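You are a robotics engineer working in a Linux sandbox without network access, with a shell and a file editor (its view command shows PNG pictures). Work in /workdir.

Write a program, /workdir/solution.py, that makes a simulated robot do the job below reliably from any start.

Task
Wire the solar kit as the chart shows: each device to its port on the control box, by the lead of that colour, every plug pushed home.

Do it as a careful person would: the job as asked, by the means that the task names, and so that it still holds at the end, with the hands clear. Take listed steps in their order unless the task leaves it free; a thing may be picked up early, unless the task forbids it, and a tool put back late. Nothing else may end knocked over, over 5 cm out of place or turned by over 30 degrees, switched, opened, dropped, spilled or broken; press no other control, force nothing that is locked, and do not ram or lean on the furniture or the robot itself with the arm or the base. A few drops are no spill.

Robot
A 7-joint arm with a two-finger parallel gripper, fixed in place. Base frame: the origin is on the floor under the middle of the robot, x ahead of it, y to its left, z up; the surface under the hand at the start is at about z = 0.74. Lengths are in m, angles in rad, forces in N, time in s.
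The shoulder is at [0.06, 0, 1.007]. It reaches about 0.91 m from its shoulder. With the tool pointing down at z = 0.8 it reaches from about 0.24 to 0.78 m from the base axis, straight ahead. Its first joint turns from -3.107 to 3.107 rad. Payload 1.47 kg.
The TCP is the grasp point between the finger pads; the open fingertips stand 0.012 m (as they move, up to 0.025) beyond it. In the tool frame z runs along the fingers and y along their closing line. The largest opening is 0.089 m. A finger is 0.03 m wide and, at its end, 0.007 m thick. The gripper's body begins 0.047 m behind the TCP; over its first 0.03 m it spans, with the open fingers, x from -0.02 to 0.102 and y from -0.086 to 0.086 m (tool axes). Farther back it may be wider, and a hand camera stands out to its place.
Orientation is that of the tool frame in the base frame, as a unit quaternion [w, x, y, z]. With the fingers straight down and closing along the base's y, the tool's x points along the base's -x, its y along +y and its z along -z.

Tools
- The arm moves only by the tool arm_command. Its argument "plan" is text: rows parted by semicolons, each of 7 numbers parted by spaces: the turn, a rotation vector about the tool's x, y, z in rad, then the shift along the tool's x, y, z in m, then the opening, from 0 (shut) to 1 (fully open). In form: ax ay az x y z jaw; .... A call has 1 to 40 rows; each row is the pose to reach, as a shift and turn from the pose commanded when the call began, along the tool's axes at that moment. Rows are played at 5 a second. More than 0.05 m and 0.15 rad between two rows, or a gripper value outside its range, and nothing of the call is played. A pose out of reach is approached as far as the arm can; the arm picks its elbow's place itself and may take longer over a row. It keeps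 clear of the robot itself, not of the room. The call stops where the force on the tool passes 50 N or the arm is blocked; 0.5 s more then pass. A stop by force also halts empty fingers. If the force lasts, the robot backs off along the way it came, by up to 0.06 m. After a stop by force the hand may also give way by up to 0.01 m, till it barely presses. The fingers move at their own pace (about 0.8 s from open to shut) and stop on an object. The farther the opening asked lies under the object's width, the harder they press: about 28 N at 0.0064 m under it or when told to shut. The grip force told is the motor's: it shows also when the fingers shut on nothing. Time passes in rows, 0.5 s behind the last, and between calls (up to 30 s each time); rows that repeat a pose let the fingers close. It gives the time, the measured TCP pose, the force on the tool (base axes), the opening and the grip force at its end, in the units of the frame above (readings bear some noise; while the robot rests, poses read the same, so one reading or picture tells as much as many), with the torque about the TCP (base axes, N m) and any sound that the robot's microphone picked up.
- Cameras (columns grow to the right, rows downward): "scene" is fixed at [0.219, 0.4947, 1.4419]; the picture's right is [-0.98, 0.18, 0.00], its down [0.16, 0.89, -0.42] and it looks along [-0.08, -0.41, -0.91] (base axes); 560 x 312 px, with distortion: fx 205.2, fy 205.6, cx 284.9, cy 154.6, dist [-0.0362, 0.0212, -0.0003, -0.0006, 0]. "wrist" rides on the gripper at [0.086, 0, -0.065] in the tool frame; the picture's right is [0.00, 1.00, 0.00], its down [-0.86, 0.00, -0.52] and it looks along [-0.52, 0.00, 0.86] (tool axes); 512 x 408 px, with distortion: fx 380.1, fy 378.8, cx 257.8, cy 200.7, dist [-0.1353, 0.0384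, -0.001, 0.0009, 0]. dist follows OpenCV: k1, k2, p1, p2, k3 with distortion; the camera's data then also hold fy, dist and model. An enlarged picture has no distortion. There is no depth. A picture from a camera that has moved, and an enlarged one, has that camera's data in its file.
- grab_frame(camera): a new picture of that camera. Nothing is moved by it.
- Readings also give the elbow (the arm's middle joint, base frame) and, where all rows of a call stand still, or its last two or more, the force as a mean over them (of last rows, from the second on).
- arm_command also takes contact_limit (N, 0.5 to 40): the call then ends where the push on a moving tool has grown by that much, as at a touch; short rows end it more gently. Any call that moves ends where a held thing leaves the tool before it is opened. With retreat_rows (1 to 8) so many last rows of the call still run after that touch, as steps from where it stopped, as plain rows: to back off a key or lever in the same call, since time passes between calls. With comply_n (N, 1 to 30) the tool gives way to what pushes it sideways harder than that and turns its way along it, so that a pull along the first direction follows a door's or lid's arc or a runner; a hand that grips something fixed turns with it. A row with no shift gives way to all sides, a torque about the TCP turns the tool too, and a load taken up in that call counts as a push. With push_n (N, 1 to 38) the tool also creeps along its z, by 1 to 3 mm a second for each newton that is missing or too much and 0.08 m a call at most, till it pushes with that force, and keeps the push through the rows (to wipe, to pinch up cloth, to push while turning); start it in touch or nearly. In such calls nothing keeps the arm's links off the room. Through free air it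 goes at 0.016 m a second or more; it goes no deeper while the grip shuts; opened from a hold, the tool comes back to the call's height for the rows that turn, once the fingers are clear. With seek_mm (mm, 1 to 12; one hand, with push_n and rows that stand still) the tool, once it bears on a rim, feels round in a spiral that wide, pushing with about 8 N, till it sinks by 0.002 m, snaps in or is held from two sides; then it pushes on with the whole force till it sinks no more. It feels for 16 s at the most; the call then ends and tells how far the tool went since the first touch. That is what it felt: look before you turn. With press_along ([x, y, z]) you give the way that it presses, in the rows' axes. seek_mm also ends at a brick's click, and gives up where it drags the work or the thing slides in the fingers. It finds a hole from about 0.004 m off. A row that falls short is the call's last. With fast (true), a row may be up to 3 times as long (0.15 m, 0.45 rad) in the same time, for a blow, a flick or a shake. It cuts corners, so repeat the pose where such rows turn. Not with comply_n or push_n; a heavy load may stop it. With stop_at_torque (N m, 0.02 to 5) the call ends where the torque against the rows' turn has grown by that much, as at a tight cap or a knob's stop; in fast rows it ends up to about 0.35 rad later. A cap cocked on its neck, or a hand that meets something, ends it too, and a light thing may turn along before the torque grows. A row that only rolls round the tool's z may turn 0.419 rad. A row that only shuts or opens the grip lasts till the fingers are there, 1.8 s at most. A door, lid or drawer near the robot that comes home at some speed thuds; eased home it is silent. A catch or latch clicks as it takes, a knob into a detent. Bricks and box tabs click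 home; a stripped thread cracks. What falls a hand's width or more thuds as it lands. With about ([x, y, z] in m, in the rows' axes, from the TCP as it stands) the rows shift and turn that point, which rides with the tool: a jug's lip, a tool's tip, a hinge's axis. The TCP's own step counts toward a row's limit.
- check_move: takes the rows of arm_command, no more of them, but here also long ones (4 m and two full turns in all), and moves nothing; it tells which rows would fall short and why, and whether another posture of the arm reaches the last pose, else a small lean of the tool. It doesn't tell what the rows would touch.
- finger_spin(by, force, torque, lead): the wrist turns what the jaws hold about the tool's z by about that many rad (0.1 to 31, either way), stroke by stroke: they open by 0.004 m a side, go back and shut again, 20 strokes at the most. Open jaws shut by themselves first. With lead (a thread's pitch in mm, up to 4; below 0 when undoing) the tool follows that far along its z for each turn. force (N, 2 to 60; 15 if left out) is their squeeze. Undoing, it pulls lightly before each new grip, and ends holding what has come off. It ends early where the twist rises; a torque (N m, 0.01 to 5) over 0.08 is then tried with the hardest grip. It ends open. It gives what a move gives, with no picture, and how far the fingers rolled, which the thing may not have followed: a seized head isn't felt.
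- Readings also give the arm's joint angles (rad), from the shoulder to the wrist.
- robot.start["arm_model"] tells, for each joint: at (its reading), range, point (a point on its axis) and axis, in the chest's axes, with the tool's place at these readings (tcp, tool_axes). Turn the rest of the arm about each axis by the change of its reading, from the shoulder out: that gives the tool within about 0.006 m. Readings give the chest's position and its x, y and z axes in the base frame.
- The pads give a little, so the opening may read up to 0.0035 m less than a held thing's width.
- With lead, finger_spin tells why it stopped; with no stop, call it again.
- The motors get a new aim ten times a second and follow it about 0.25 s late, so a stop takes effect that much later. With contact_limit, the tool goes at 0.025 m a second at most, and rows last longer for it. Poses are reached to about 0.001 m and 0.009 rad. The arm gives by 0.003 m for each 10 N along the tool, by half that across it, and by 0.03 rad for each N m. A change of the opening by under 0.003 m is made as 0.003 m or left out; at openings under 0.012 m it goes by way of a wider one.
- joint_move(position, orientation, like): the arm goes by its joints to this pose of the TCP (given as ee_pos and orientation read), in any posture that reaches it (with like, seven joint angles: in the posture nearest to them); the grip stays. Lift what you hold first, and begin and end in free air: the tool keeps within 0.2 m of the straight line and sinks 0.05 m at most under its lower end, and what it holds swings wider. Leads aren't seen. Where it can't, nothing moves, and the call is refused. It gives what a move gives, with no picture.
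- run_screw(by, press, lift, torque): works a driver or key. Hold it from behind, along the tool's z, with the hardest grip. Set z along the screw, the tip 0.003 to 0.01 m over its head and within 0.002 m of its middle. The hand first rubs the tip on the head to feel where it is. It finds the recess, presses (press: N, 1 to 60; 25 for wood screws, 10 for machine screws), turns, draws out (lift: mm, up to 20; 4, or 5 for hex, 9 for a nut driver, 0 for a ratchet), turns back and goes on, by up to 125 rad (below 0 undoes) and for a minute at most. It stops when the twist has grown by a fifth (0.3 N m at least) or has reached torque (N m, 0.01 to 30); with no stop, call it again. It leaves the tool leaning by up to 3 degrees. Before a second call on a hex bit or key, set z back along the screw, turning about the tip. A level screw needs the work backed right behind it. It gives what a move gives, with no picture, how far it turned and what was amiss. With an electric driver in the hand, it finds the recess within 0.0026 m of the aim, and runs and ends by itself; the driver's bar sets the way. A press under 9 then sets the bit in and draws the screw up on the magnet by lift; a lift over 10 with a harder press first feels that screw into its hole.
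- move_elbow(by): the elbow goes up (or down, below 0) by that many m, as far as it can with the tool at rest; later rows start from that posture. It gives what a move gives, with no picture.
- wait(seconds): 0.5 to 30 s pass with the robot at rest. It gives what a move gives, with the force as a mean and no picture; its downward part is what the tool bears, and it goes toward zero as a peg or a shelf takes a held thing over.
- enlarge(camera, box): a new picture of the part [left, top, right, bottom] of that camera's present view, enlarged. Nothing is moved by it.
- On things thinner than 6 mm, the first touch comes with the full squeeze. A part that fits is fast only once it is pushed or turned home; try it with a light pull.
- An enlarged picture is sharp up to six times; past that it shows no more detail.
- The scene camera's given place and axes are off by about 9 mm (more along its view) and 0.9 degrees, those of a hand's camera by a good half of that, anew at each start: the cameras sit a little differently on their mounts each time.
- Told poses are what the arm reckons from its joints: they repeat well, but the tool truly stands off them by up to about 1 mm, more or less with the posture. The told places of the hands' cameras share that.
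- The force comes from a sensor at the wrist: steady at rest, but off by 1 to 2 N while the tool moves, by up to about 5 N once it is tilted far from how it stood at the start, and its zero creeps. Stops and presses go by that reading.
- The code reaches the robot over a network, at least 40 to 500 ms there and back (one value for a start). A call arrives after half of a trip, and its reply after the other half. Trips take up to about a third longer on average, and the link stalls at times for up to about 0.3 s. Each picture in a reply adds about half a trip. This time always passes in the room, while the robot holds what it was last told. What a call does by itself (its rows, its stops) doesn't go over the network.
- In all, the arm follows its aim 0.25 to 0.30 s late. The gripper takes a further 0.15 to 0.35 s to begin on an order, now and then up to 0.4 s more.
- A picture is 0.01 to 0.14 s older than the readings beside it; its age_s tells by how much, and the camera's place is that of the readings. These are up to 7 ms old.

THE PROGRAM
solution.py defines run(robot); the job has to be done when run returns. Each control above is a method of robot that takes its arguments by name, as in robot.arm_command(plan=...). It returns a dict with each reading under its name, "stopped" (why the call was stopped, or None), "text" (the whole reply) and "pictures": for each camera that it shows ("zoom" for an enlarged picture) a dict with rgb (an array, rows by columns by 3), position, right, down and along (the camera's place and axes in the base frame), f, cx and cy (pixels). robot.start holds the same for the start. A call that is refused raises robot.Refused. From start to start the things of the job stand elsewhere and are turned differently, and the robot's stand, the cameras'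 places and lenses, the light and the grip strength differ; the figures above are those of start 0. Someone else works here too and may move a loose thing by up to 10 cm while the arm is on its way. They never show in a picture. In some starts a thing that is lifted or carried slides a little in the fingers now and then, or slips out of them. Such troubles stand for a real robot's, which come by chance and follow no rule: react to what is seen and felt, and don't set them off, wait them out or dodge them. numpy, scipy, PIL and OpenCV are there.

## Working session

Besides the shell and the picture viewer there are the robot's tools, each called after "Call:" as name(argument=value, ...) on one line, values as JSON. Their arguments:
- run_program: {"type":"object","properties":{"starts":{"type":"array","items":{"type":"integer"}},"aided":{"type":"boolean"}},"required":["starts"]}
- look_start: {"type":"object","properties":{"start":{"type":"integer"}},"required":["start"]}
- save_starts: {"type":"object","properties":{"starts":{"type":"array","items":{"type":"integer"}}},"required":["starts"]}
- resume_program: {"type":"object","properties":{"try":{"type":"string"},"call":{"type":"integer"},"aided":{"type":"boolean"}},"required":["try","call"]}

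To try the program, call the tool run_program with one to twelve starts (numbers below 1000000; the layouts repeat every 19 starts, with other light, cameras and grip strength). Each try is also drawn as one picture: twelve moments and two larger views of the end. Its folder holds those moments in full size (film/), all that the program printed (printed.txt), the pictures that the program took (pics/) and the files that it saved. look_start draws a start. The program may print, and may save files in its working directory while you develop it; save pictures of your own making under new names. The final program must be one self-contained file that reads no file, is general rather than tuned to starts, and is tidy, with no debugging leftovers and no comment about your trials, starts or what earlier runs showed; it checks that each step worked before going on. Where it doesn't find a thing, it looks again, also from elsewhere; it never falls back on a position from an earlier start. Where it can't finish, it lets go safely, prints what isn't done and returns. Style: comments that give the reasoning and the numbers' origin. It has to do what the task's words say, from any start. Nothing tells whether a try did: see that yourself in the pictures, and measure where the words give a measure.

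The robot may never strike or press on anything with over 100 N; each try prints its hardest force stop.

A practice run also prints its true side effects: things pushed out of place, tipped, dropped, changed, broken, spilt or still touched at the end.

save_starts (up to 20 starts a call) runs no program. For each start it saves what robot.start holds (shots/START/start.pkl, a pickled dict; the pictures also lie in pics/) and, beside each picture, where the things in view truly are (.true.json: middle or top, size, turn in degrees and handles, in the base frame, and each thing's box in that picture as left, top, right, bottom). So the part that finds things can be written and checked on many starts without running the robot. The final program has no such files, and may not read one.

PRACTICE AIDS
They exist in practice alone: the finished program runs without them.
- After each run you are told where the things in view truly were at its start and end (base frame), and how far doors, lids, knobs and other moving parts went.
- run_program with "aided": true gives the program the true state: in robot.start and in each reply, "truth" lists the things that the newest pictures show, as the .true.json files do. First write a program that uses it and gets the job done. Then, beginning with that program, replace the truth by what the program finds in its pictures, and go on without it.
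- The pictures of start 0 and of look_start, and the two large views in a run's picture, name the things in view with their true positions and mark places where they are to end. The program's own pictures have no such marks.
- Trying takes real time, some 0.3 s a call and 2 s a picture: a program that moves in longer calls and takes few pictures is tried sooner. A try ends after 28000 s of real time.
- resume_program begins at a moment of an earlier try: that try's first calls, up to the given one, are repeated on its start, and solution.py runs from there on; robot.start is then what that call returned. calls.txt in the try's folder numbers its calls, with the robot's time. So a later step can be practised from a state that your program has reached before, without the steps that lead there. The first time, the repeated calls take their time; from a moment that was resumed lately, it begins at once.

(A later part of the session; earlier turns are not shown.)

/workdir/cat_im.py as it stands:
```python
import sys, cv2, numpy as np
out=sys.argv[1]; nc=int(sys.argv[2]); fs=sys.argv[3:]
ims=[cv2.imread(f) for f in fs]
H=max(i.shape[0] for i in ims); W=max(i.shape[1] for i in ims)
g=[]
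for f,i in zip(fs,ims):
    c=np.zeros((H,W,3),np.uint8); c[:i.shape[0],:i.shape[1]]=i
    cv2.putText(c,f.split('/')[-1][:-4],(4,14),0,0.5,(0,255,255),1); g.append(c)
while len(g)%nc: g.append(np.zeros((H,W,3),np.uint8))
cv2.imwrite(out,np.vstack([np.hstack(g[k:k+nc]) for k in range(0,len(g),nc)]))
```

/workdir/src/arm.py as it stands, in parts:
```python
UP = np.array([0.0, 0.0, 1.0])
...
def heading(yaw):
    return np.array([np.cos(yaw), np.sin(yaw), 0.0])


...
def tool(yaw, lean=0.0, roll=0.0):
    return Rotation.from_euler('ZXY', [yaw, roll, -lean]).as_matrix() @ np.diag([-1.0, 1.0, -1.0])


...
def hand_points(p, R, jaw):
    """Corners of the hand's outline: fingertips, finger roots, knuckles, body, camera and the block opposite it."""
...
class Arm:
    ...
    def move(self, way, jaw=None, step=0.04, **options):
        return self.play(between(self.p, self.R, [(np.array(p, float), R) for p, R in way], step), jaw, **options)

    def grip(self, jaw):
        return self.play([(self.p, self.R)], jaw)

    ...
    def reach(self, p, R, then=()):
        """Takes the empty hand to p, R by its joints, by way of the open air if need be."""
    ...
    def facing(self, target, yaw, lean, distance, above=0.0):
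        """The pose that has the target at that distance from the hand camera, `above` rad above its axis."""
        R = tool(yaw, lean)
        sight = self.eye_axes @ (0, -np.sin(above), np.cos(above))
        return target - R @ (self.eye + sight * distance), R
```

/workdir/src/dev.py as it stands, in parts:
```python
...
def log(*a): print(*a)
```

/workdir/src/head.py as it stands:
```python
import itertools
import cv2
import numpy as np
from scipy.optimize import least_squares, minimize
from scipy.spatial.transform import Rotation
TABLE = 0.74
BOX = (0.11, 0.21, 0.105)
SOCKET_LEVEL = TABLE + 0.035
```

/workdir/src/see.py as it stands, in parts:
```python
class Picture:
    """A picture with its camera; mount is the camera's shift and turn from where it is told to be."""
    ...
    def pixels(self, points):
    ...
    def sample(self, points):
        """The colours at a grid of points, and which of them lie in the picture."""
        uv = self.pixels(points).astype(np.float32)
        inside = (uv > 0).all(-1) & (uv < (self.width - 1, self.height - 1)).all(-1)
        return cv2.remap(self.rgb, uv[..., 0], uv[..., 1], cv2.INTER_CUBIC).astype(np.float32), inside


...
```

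```bash
cd /workdir && cat > t10.py <<'EOF'
for f in ('head','dev','arm','see'): exec(open(f'src/{f}.py').read())
import json,collections
np.set_printoptions(precision=2)
acc=collections.defaultdict(list); W=[]
def ch(c): c=np.log(c+4); return np.stack([c[...,0]-c[...,1],c[...,2]-c[...,1],c.mean(-1)],-1)
for s in range(19):
    d=pickle.load(open(f'shots/{s}/start.pkl','rb')); P=Picture(d['pictures']['wrist'])
    T=json.load(open(f'shots/{s}/pics/000_wrist.true.json'))['things']
    F=ch(cv2.GaussianBlur(P.rgb.astype(np.float32),(0,0),0.8))
    for t in T:
        if 'plug' not in t['name']: continue
        u,v=P.pixels(np.array(t['centre'])).astype(int)
        if not(25<u<487 and 25<v<260): continue
        A=F[v-25:v+26,u-25:u+26].reshape(-1,3); w=np.median(A,0)
        dd=np.linalg.norm((A-w)[:,:2],axis=1)+((A-w)[:,2] if 'white' in t['name'] else 0)
        acc[t['name']].append(np.median(A[np.argsort(-dd)[:130]],0)-w); W.append(w)
for k,v in acc.items(): v=np.array(v); print(k,len(v),np.median(v,0),v.min(0),v.max(0))
W=np.array(W); print('wood',np.median(W,0),W.min(0),W.max(0))
out=[]
for s in (0,1,3,6):
    D=pickle.load(open(f'runs/013_start{s}/shots.pkl','rb')); c,yaw=D['c'],D['yaw']; n=heading(yaw); l=heading(yaw+np.pi/2)
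    u,v=np.meshgrid(np.arange(0.05,-0.40,-0.001),np.arange(0.5,-0.55,-0.001),indexing='ij')
    G=c+u[...,None]*n+v[...,None]*l; G[...,2]=0.744
    best=np.full(u.shape,9.); im=np.zeros(u.shape+(3,))
    for nm,d in D['shots']:
        if nm!='table': continue
        P=Picture(d); rgb,ins=P.sample(G); dist=np.linalg.norm(G-P.c,axis=-1); m=ins&(dist<best); im[m]=rgb[m]; best[m]=dist[m]
    out.append(np.clip(im,0,255).astype(np.uint8))
cv2.imwrite('v/a.png',np.vstack([np.hstack(out[:2]),np.hstack(out[2:])])[:,:,::-1])
EOF
python3 t10.py
```

```text
red plug 18 [ 0.82  0.07 -0.3 ] [ 0.76 -0.05 -0.85] [ 0.96  0.11 -0.2 ]
green plug 18 [-0.83 -0.24 -0.24] [-0.87 -0.28 -0.48] [-0.66 -0.14 -0.08]
white plug 22 [-0.14  0.26  0.72] [-0.16  0.21  0.61] [-0.12  0.31  0.79]
yellow plug 17 [ 0.04 -0.98 -0.03] [-0.6  -1.09 -0.17] [0.05 0.83 0.14]
blue plug 11 [-0.66  0.82 -0.21] [-0.73  0.73 -0.35] [-0.56  0.86 -0.13]
wood [ 0.16 -0.4   4.54] [ 0.07 -0.5   3.97] [ 0.23 -0.28  4.85]
```

View /workdir/v/a.png

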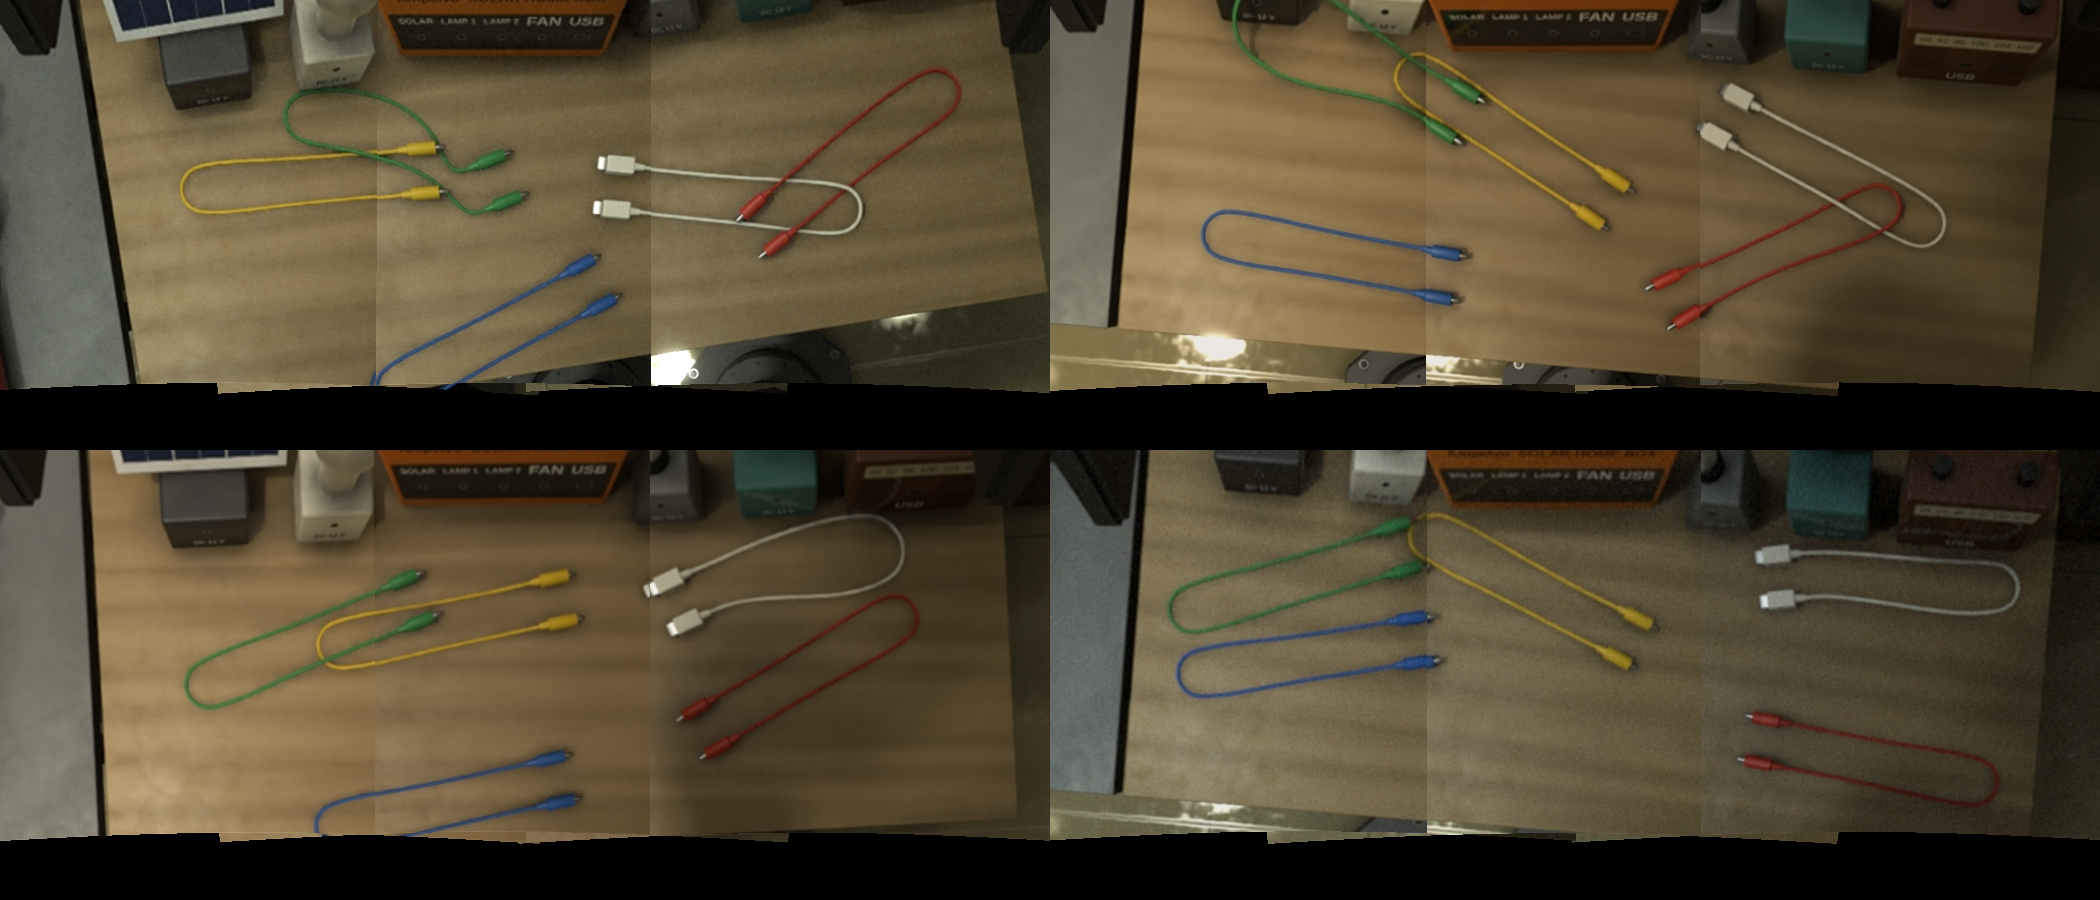

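```bash
cd /workdir && cat > src/dev.py <<'EOF'
import pickle, time
np.set_printoptions(precision=4,suppress=True,linewidth=170)
_LOG=[]
def log(*a):
    if not _LOG: _LOG.append(open('log.txt','w'))
    print(*a,file=_LOG[0],flush=True)
EOF
cat > ex11.py <<'EOF'
def run(robot):
    a=Arm(robot)
    a.gap=lambda P: np.minimum(P[:,2]-0.74,np.minimum(np.maximum(0.54-P[:,0],P[:,2]-1.0),0.65-P[:,0])).min()
    def snap(name):
        g=robot.enlarge(camera='scene',box=[60,0,400,312])
        log('  tcp',a.at,[(t['centre'],t['yaw'],t['tilt']) for t in g.get('truth',[]) if t['name']==name],a.force)
        return g
    for name,c,yaw,shd,side in (('green plug',(0.411,0.145,0.7465),-78,0.015,-1),('blue plug',(0.335,0.083,0.7465),-71,0.015,-1),('red plug',(0.368,-0.096,0.7465),122,0.015,1)):
        log(name)
        c=np.array(c); yaw=np.radians(yaw); d=heading(yaw)
        g=c+d*(shd-0.026); g[2]=0.7685
        R=tool(yaw,0.3); top=np.array([0.38,g[1]+side*0.0,1.2]); end=np.array([0.42,top[1]+side*0.25,0.79])
        a.reach(g+UP*0.08,R,[(g,R),(top,R),(end,R)])
        a.move([(g+UP*0.02,R)],jaw=0.028)
        a.move([(g,R)],contact_limit=8)
        a.grip(0.0)
        for f in (0.25,0.5,0.75,1.0):
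            a.move([(g+(top-g)*f,R)],step=0.02); snap(name)
        for f in (0.33,0.66,1.0):
            a.move([(top+(end-top)*f,R)],step=0.02); snap(name)
        a.move([(a.p*[1,1,0]+UP*0.771,R)]); a.grip(0.028); a.move([(a.p+UP*0.1,R)]); snap(name)
EOF
cat src/head.py src/dev.py src/arm.py src/see.py ex11.py > solution.py
```

```text
(no output)
```

Call:
run_program(starts=[0], aided=true)

```text
start 0: the program ran to its end; ended at 79 s after 68 calls; force stops 0; side effects: none; picture: runs/014_start0/film.png
truly, at the start (base frame, m): yellow lead middle [0.465, 0.361, 0.742]; yellow plug middle [0.433, 0.226, 0.747], turned 176.0 degrees; yellow plug middle [0.477, 0.222, 0.747], turned 176.0 degrees; red lead middle [0.416, -0.225, 0.743]; red plug middle [0.327, -0.114, 0.747], turned 29.0 degrees; red plug middle [0.368, -0.096, 0.747], turned 32.0 degrees; blue lead middle [0.269, 0.205, 0.742]; blue plug middle [0.293, 0.068, 0.746], turned -161.0 degrees; blue plug middle [0.335, 0.083, 0.746], turned -161.0 degrees; green lead middle [0.491, 0.258, 0.743]; green plug middle [0.411, 0.145, 0.746], turned -168.0 degrees; green plug middle [0.455, 0.155, 0.746], turned -168.0 degrees; white lead middle [0.373, -0.1, 0.743]; white plug middle [0.385, 0.038, 0.745], turned -14.0 degrees; white plug middle [0.429, 0.027, 0.745], turned -14.0 degrees; control box middle [0.613, 0.119, 0.793], turned -99.0 degrees
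truly, at the end (base frame, m): yellow lead middle [0.463, 0.362, 0.742]; yellow plug middle [0.428, 0.226, 0.747], turned 173.0 degrees; yellow plug middle [0.456, 0.226, 0.747], turned 164.0 degrees; red lead middle [0.46, -0.044, 0.746]; red plug middle [0.414, 0.155, 0.747], turned 26.0 degrees; blue lead middle [0.408, 0.023, 0.742]; blue plug middle [0.239, 0.071, 0.746], turned 98.0 degrees; green lead middle [0.263, 0.175, 0.742]; green plug middle [0.336, 0.049, 0.747], turned -95.0 degrees; green plug middle [0.364, 0.132, 0.747], turned -93.0 degrees; white lead middle [0.37, -0.1, 0.744]; white plug middle [0.382, 0.039, 0.745], turned -15.0 degrees; white plug middle [0.428, 0.026, 0.745], turned -14.0 degrees; control box middle [0.613, 0.119, 0.793], turned -99.0 degrees; wiring chart middle [0.817, 0.132, 0.891], turned -90.0 degrees
```

```bash
cd /workdir && cut -c1-170 runs/014_start0/log.txt; python3 cat_im.py v/a.png 8 runs/014_start0/pics/*zoom.png; python3 -c "
import cv2; a=cv2.imread('/workdir/v/a.png'); print(a.shape); cv2.imwrite('/workdir/v/a.png',cv2.resize(a,None,fx=2200/a.shape[1],fy=2200/a.shape[1],interpolation=cv2.INTER_AREA))"
```

```text
green plug
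reach [0.4087 0.1558 0.8485] room 0.24 [-0.0023 -0.0324  0.5543  2.4425 -0.3527  0.8613 -0.9801] t 0.0
  by way of the open air
  tcp [0.4011 0.1563 0.8772] [([0.403, 0.146, 0.855], -168.0, 90), ([0.455, 0.155, 0.746], -168.0, 90)] [ 0.1 -0.2 -0.2]
  tcp [0.3942 0.1558 0.985 ] [([0.397, 0.146, 0.963], -168.0, 90), ([0.455, 0.155, 0.746], -167.0, 90)] [-0.2 -0.3  0. ]
  tcp [0.3871 0.1555 1.092 ] [([0.389, 0.145, 1.07], -168.0, 90), ([0.452, 0.139, 0.752], -128.0, 62)] [ 0.1 -0.2 -0.4]
  tcp [0.38   0.1555 1.1997] [([0.382, 0.145, 1.178], -168.0, 90), ([0.456, 0.157, 0.761], -66.0, 29)] [ 0.1 -0.1 -0.2]
  tcp [0.3934 0.0732 1.0644] [([0.396, 0.063, 1.042], -168.0, 90), ([0.456, 0.148, 0.751], -35.0, 66)] [ 0.  -0.3 -0.1]
  tcp [ 0.4067 -0.0093  0.9292] [([0.409, -0.019, 0.907], -168.0, 90), ([0.505, 0.161, 0.747], -25.0, 90)] [ 0.1 -0.4  0. ]
  tcp [ 0.4198 -0.0942  0.7899] [([0.422, -0.105, 0.768], -168.0, 90), ([0.505, 0.16, 0.747], -25.0, 90)] [ 0.1  0.  -0.1]
  tcp [ 0.4202 -0.0942  0.8713] [([0.428, -0.101, 0.746], -139.0, 89), ([0.505, 0.16, 0.747], -25.0, 90)] [ 0.1 -0.2 -0.1]
blue plug
reach [0.3314 0.0934 0.8485] room 0.27 [ 0.1329 -0.4277  0.4023  2.8151 -0.1886  0.7834 -1.2663] t 28.7
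  tcp [0.3429 0.0936 0.877 ] [([0.291, 0.067, 0.747], -161.0, 90), ([0.347, 0.083, 0.855], -161.0, 90)] [ 0.3 -0.3 -0.2]
  tcp [0.3555 0.0929 0.9847] [([0.275, 0.032, 0.747], 171.0, 90), ([0.359, 0.083, 0.963], -161.0, 90)] [-0.1 -0.3 -0.2]
  tcp [0.3678 0.0929 1.0927] [([0.273, 0.035, 0.751], 111.0, 70), ([0.371, 0.083, 1.071], -161.0, 90)] [ 0.   0.  -0.3]
  tcp [0.3801 0.0929 1.2004] [([0.276, 0.037, 0.759], 47.0, 41), ([0.384, 0.083, 1.178], -161.0, 90)] [ 0.1 -0.1 -0.4]
  tcp [0.3934 0.0104 1.0649] [([0.238, 0.081, 0.747], 64.0, 90), ([0.397, 0.0, 1.043], -161.0, 90)] [ 0.1 -0.2  0. ]
  tcp [ 0.4063 -0.0719  0.9299] [([0.238, 0.078, 0.747], 99.0, 91), ([0.41, -0.082, 0.908], -161.0, 90)] [ 0.4 -0.2  0.2]
  tcp [ 0.42   -0.1568  0.7899] [([0.239, 0.071, 0.746], 98.0, 90), ([0.424, -0.167, 0.768], -161.0, 90)] [ 0.1 -0.2 -0.1]
  tcp [ 0.4197 -0.1568  0.8716] [([0.239, 0.071, 0.746], 98.0, 90), ([0.421, -0.167, 0.747], -171.0, 87)] [ 0.3 -0.1  0.1]
red plug
reach [ 0.3738 -0.1053  0.8485] room 0.37 [-1.9115 -0.6111  1.4129  2.4277  0.7519  1.2765 -0.003 ] t 52.9
STOP stopped in row 1: the force on the tool changed by as much as was aske [0.0005 0.0004 0.0032]
  tcp [ 0.3751 -0.1056  0.8755] [([0.327, -0.114, 0.747], 29.0, 89), ([0.369, -0.094, 0.851], 28.0, 89)] [ 0.2  0.2 -0.2]
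  tcp [ 0.3773 -0.1056  0.9833] [([0.322, -0.117, 0.747], 29.0, 90), ([0.372, -0.094, 0.959], 28.0, 89)] [ 0.   0.3 -0.1]
  tcp [ 0.3791 -0.1055  1.0912] [([0.319, -0.118, 0.747], -148.0, 90), ([0.374, -0.094, 1.067], 28.0, 89)] [ 0.1  0.1 -0.4]
  tcp [ 0.3813 -0.1049  1.1997] [([0.314, -0.118, 0.755], 179.0, 56), ([0.376, -0.093, 1.175], 28.0, 89)] [ 0.1  0.  -0.5]
  tcp [ 0.394  -0.0229  1.0636] [([0.315, -0.125, 0.747], -129.0, 90), ([0.388, -0.011, 1.039], 28.0, 89)] [ 0.3  0.  -0.2]
  tcp [0.406  0.0592 0.928 ] [([0.312, -0.126, 0.747], 67.0, 90), ([0.4, 0.071, 0.904], 28.0, 89)] [ 0.2  0.1 -0.1]
  tcp [0.4191 0.1443 0.7884] [([0.312, -0.127, 0.747], 70.0, 90), ([0.413, 0.155, 0.764], 28.0, 89)] [ 0.2  0.  -0.1]
  tcp [0.4193 0.144  0.8699] [([0.312, -0.126, 0.747], 70.0, 90), ([0.414, 0.155, 0.747], 26.0, 85)] [ 0.3  0.2 -0.1]
(936, 4480, 3)
```

View /workdir/v/a.png

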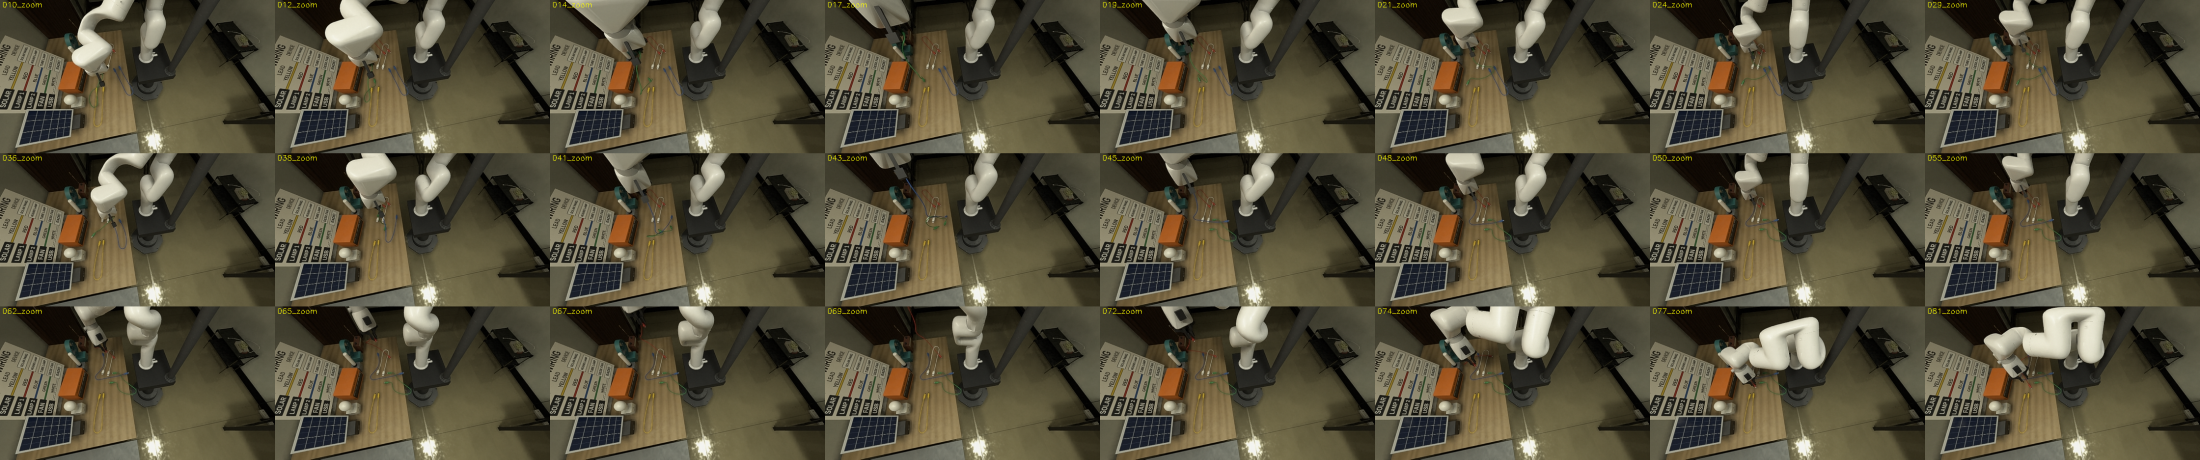

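```bash
cd /workdir && cat > ex12.py <<'EOF'
import json
def run(robot):
    a=Arm(robot)
    a.gap=lambda P: np.minimum(P[:,2]-0.74,np.minimum(np.maximum(0.56-P[:,0],P[:,2]-1.0),0.65-P[:,0])).min()
    def plugs(name):
        g=robot.grab_frame(camera='scene')
        T=sorted([(t['centre'],t['yaw'],t['tilt']) for t in g['truth'] if t['name']==name],key=lambda t:-t[0][0]); log('  ',name,T); return T
    def view(X):
        a.reach(*a.facing(np.array(X),a_yaw(),-0.2,0.25,0.1)); robot.grab_frame(camera='wrist')
    def a_yaw(): return np.arctan2(-a.R[1,0],-a.R[0,0])
    def low(p,R,jaw): return p+UP*(0.74-hand_points(p,R,jaw)[:,2].min())
    def touch(p,R,jaw):
        a.move([(p+UP*0.012,R)],jaw=jaw); a.move([(p-UP*0.004,R)],contact_limit=3); log('   touch',a.at-p,a.force,a.p-a.at)
    # rake
    c,y,_=plugs('yellow plug')[0]; yaw=np.radians(y+90); d=heading(yaw); left=heading(yaw+np.pi/2)
    view(c)
    R=tool(yaw,0,0.6); edge=np.array(c)-d*0.04+left*0.007; edge[2]=0.74
    p=edge-R@[0,-0.007,0.025]
    a.reach(p+UP*0.12-left*0.02,R,[(p,R)]); a.grip(0); a.move([(p+UP*0.04,R)]); touch(p,R,0)
    a.move([(a.at+UP*0.001,R)]); log(a.force); robot.grab_frame(camera='wrist')
    a.move([(a.p-left*0.045,R)],step=0.01); log(a.force); robot.grab_frame(camera='wrist'); a.move([(a.p+left*0.01+UP*0.004,R),(a.p+left*0.01+UP*0.1,R)])
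    view(c); plugs('yellow plug')
    # rolled grasp
    for name,k,roll,back,clear,jaw in (('green plug',0,0.35,0,0.0,0.022),('red plug',0,0,0,0.0043,0.028),('blue plug',0,0,0.05,0.0,0.02),('white plug',0,0,0.12,0.0,0.02)):
        c,y,_=plugs(name)[k]; yaw=np.radians(y+90); d=heading(yaw); left=heading(yaw+np.pi/2)
        R=tool(yaw,0,roll); c=np.array(c)-d*back
        p=low(c-R@[0,0,0.023],R,jaw)+UP*clear
        a.reach(p+UP*0.1,R,[(p,R)])
        if clear: a.move([(p+UP*0.012,R)],jaw=jaw); a.move([(p,R)],contact_limit=3)
        else: touch(p,R,jaw); a.move([(a.at+UP*0.0003,R)])
        a.grip(0); log('   opening',a.opening,a.force); robot.grab_frame(camera='wrist')
        a.move([(a.p+UP*0.04,R)],step=0.02); log('   opening',a.opening); robot.grab_frame(camera='wrist'); plugs(name)
        R=tool(yaw); to=a.p+np.array([-0.06 if name[0]=='g' else 0,0,0])-d*0.04
        a.move([(to,R),(to*[1,1,0]+UP*0.771,R)],step=0.02); a.grip(jaw); a.move([(a.p+UP*0.1,R)]); robot.grab_frame(camera='wrist'); plugs(name)
EOF
cat src/head.py src/dev.py src/arm.py src/see.py ex12.py > solution.py
```

```text
(no output)
```

Call:
run_program(starts=[10], aided=true)

```text
start 10: the program ran to its end; ended at 116 s after 85 calls; force stops 0; side effects: none; picture: runs/015_start10/film.png
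truly, at the start (base frame, m): yellow lead middle [0.522, 0.161, 0.742]; yellow plug middle [0.49, 0.025, 0.746], turned 176.0 degrees; yellow plug middle [0.535, 0.022, 0.746], turned 176.0 degrees; red lead middle [0.306, -0.187, 0.742]; red plug middle [0.297, -0.048, 0.746], turned -6.0 degrees; red plug middle [0.342, -0.052, 0.746], turned -6.0 degrees; blue lead middle [0.363, 0.224, 0.742]; blue plug middle [0.325, 0.089, 0.746], turned 174.0 degrees; blue plug middle [0.37, 0.084, 0.746], turned 174.0 degrees; green lead middle [0.518, 0.251, 0.743]; green plug middle [0.479, 0.126, 0.746], turned 156.0 degrees; green plug middle [0.52, 0.108, 0.746], turned 156.0 degrees; white lead middle [0.482, -0.229, 0.742]; white plug middle [0.417, -0.11, 0.745], turned 26.0 degrees; white plug middle [0.457, -0.09, 0.745], turned 26.0 degrees; control box middle [0.628, 0.083, 0.793], turned -93.0 degrees
truly, at the end (base frame, m): yellow lead middle [0.511, 0.161, 0.742]; yellow plug middle [0.48, 0.026, 0.746], turned 175.0 degrees; yellow plug middle [0.494, 0.025, 0.746], turned 171.0 degrees; red lead middle [0.297, -0.213, 0.742]; red plug middle [0.297, -0.065, 0.747], turned -5.0 degrees; red plug middle [0.338, -0.091, 0.746], turned -4.0 degrees; blue lead middle [0.35, 0.241, 0.742]; blue plug middle [0.325, 0.091, 0.747], turned 174.0 degrees; blue plug middle [0.375, 0.119, 0.747], turned 170.0 degrees; green lead middle [0.515, 0.251, 0.743]; green plug middle [0.479, 0.126, 0.746], turned 157.0 degrees; green plug middle [0.501, 0.11, 0.746], turned 152.0 degrees; white lead middle [0.482, -0.229, 0.742]; white plug middle [0.417, -0.11, 0.745], turned 26.0 degrees; white plug middle [0.457, -0.089, 0.745], turned 27.0 degrees; control box middle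 [0.628, 0.083, 0.793], turned -93.0 degrees
```

```bash
cd /workdir && grep -v -e reach -e STOP runs/015_start10/log.txt | cut -c1-150; cat > sheet.py <<'EOF'
import sys, cv2, numpy as np
# sheet.py ncols width files...
nc=int(sys.argv[1]); W=int(sys.argv[2]); fs=sys.argv[3:]; w=W//nc; h=int(w*0.8); g=[]
for f in fs:
    i=cv2.imread(f); k=min(w/i.shape[1],h/i.shape[0]); i=cv2.resize(i,None,fx=k,fy=k,interpolation=cv2.INTER_AREA)[:h,:w]
    i=(255*(i/255.)**0.75).astype(np.uint8)
    c=np.zeros((h,w,3),np.uint8); c[:i.shape[0],:i.shape[1]]=i
    cv2.putText(c,f.split('/')[-1][:-4],(4,14),0,0.45,(0,255,255),1); g.append(c)
while len(g)%nc: g.append(np.zeros((h,w,3),np.uint8))
cv2.imwrite('/workdir/v/a.png',np.vstack([np.hstack(g[k:k+nc]) for k in range(0,len(g),nc)]))
EOF
python3 sheet.py 6 1800 $(ls runs/015_start10/pics/*wrist.png | tail -16)
```

```text
   yellow plug [([0.535, 0.022, 0.746], 176.0, 90), ([0.49, 0.025, 0.746], 176.0, 90)]
  by way of the open air
   touch [ 0.0008 -0.0001 -0.0017] [-0.2  0.2  0.3] [0. 0. 0.]
[ 0.   0.3 -0.4]
[ 0.2  0.1 -0.3]
  by way of the open air
   yellow plug [([0.494, 0.025, 0.746], 171.0, 90), ([0.48, 0.026, 0.746], 175.0, 90)]
   green plug [([0.501, 0.11, 0.747], 152.0, 90), ([0.479, 0.126, 0.747], 157.0, 90)]
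   touch [-0.     -0.0005  0.0075] [0.2 0.6 0.6] [0. 0. 0.]
   opening 0.0 [ 0.   0.5 -0.4]
   opening 0.0
   green plug [([0.501, 0.11, 0.746], 152.0, 90), ([0.479, 0.126, 0.746], 157.0, 90)]
   green plug [([0.501, 0.11, 0.746], 152.0, 90), ([0.479, 0.126, 0.746], 157.0, 90)]
   red plug [([0.342, -0.052, 0.746], -6.0, 90), ([0.297, -0.048, 0.746], -6.0, 90)]
  by way of the open air
   opening 0.0132 [-0.2 -0.4 -0.3]
   opening 0.0129
   red plug [([0.342, -0.052, 0.787], -6.0, 90), ([0.297, -0.048, 0.746], -6.0, 90)]
   red plug [([0.338, -0.091, 0.746], -4.0, 90), ([0.297, -0.065, 0.747], -5.0, 90)]
   blue plug [([0.37, 0.084, 0.746], 174.0, 90), ([0.325, 0.089, 0.746], 174.0, 90)]
  by way of the open air
   touch [-0.0001 -0.      0.0002] [0.1 0.2 0.2] [0. 0. 0.]
   opening 0.0036 [ 0.1  0.  -0.1]
   opening 0.0036
   blue plug [([0.37, 0.084, 0.784], 174.0, 84), ([0.323, 0.09, 0.746], 174.0, 90)]
   blue plug [([0.375, 0.119, 0.747], 170.0, 90), ([0.325, 0.091, 0.747], 174.0, 90)]
   white plug [([0.457, -0.09, 0.745], 26.0, 90), ([0.417, -0.11, 0.745], 26.0, 90)]
  by way of the open air
   touch [0.0001 0.0004 0.0038] [-0.1  0.4  1.2] [0. 0. 0.]
   opening 0.0 [ 0.   0.  -0.2]
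   opening 0.0
   white plug [([0.457, -0.089, 0.745], 27.0, 90), ([0.417, -0.11, 0.745], 26.0, 90)]
   white plug [([0.457, -0.089, 0.745], 27.0, 90), ([0.417, -0.11, 0.745], 26.0, 90)]
```

View /workdir/v/a.png

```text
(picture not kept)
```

```bash
cd /workdir; cut -c1-420 runs/011_start0/printed.txt | head -30; sed -n '/^class Arm/,/def jump/p' src/arm.py
```

```text
[([0.403, 0.129, 0.747], -157.0, 90), ([0.526, 0.096, 0.774], -99.0, 90), ([0.613, 0.119, 0.793], -99.0, 0)]
12.3
STOP stopped in row 3: it sank and bears again, or is held from two sides; the commanded pose is now the measured one [ 0.0184 -0.004   0.0005]
t: 17.7
ee_pos: [0.5331, 0.0938, 0.796]
orientation: [0.062, 0.087, 0.994, -0.015]
ft_force: [-2.6, 0.3, 1.0]
mean force: [-12.11, 1.41, 1.74]
ft_torque: [0.0, 0.12, 0.01]
opening: 0.0128
finger_force: 27.9
joint angles: [0.517, 0.276, -0.3, 2.297, 0.028, 0.473, -2.761]
elbow: [0.179, 0.05, 1.275]
joints allow a turn about the tool's z of: [6.283, -0.349]
the tool went since the first touch: [0.0144, -0.0041, 0.0019]
chest position: [0.0001, -0.0, 1.0069]
chest axes: [[1.0, 0.0, 0.0001], [0.0, 1.0, 0.0], [-0.0001, 0.0, 1.0]]
heard: snap
stopped in row 3: it sank and bears again, or is held from two sides; the commanded pose is now the measured one [ 0.0066 -0.     -0.001 ]
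[([0.403, 0.129, 0.747], -157.0, 90), ([0.539, 0.092, 0.775], -100.0, 92), ([0.614, 0.119, 0.793], -99.0, 0)]
[ 0.0065 -0.     -0.0011] [-3.   0.4  1.6]
[ 0.0069 -0.0001 -0.0014] [0.1 0.1 0.2]
[-0.0002 -0.0009 -0.0001]
[([0.403, 0.129, 0.747], -157.0, 90), ([0.539, 0.092, 0.775], -100.0, 92), ([0.614, 0.119, 0.793], -99.0, 0)]
class Arm:
    def __init__(self, robot):
        self.robot, self.kin = robot, Kinematics(robot.start)
        self.note(robot.start)
        self.p, self.R = self.at, self.axes
        self.jaw = min(self.opening, FULL_OPENING)
        camera = Picture(robot.start['pictures']['wrist'])
        self.eye, self.eye_axes = self.R.T @ (camera.c - self.p), self.R.T @ camera.R
        self.gap = lambda points: points[:, 2].min() - 1.0

    def note(self, reply):
        self.reply = reply
        self.at, self.axes = np.array(reply['ee_pos']), from_quat(reply['orientation'])
        self.q, self.opening = np.array(reply['joint angles']), reply['opening']
        self.force = np.array(reply['ft_force'])

    def plan(self, poses, jaw):
        return '; '.join(' '.join('%.5f' % v for v in (*turn_of(self.R.T @ R), *self.R.T @ (p - self.p),
                                                      jaw / FULL_OPENING)) for p, R in poses)

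    def play(self, poses, jaw=None, **options):
        self.jaw = self.jaw if jaw is None else jaw
        while poses:
            part, poses = poses[:40], poses[40:]
            self.note(self.robot.arm_command(plan=self.plan(part, self.jaw), **options))
            self.p, self.R = part[-1]
            if self.reply['stopped']:
                log('STOP', self.reply['stopped'][:70], np.round(self.at - self.p, 4))
                self.p, self.R = self.at, self.axes
                return False
        return True

    def move(self, way, jaw=None, step=0.04, **options):
        return self.play(between(self.p, self.R, [(np.array(p, float), R) for p, R in way], step), jaw, **options)

    def grip(self, jaw):
        return self.play([(self.p, self.R)], jaw)

    def jump(self, p, R, q):
```

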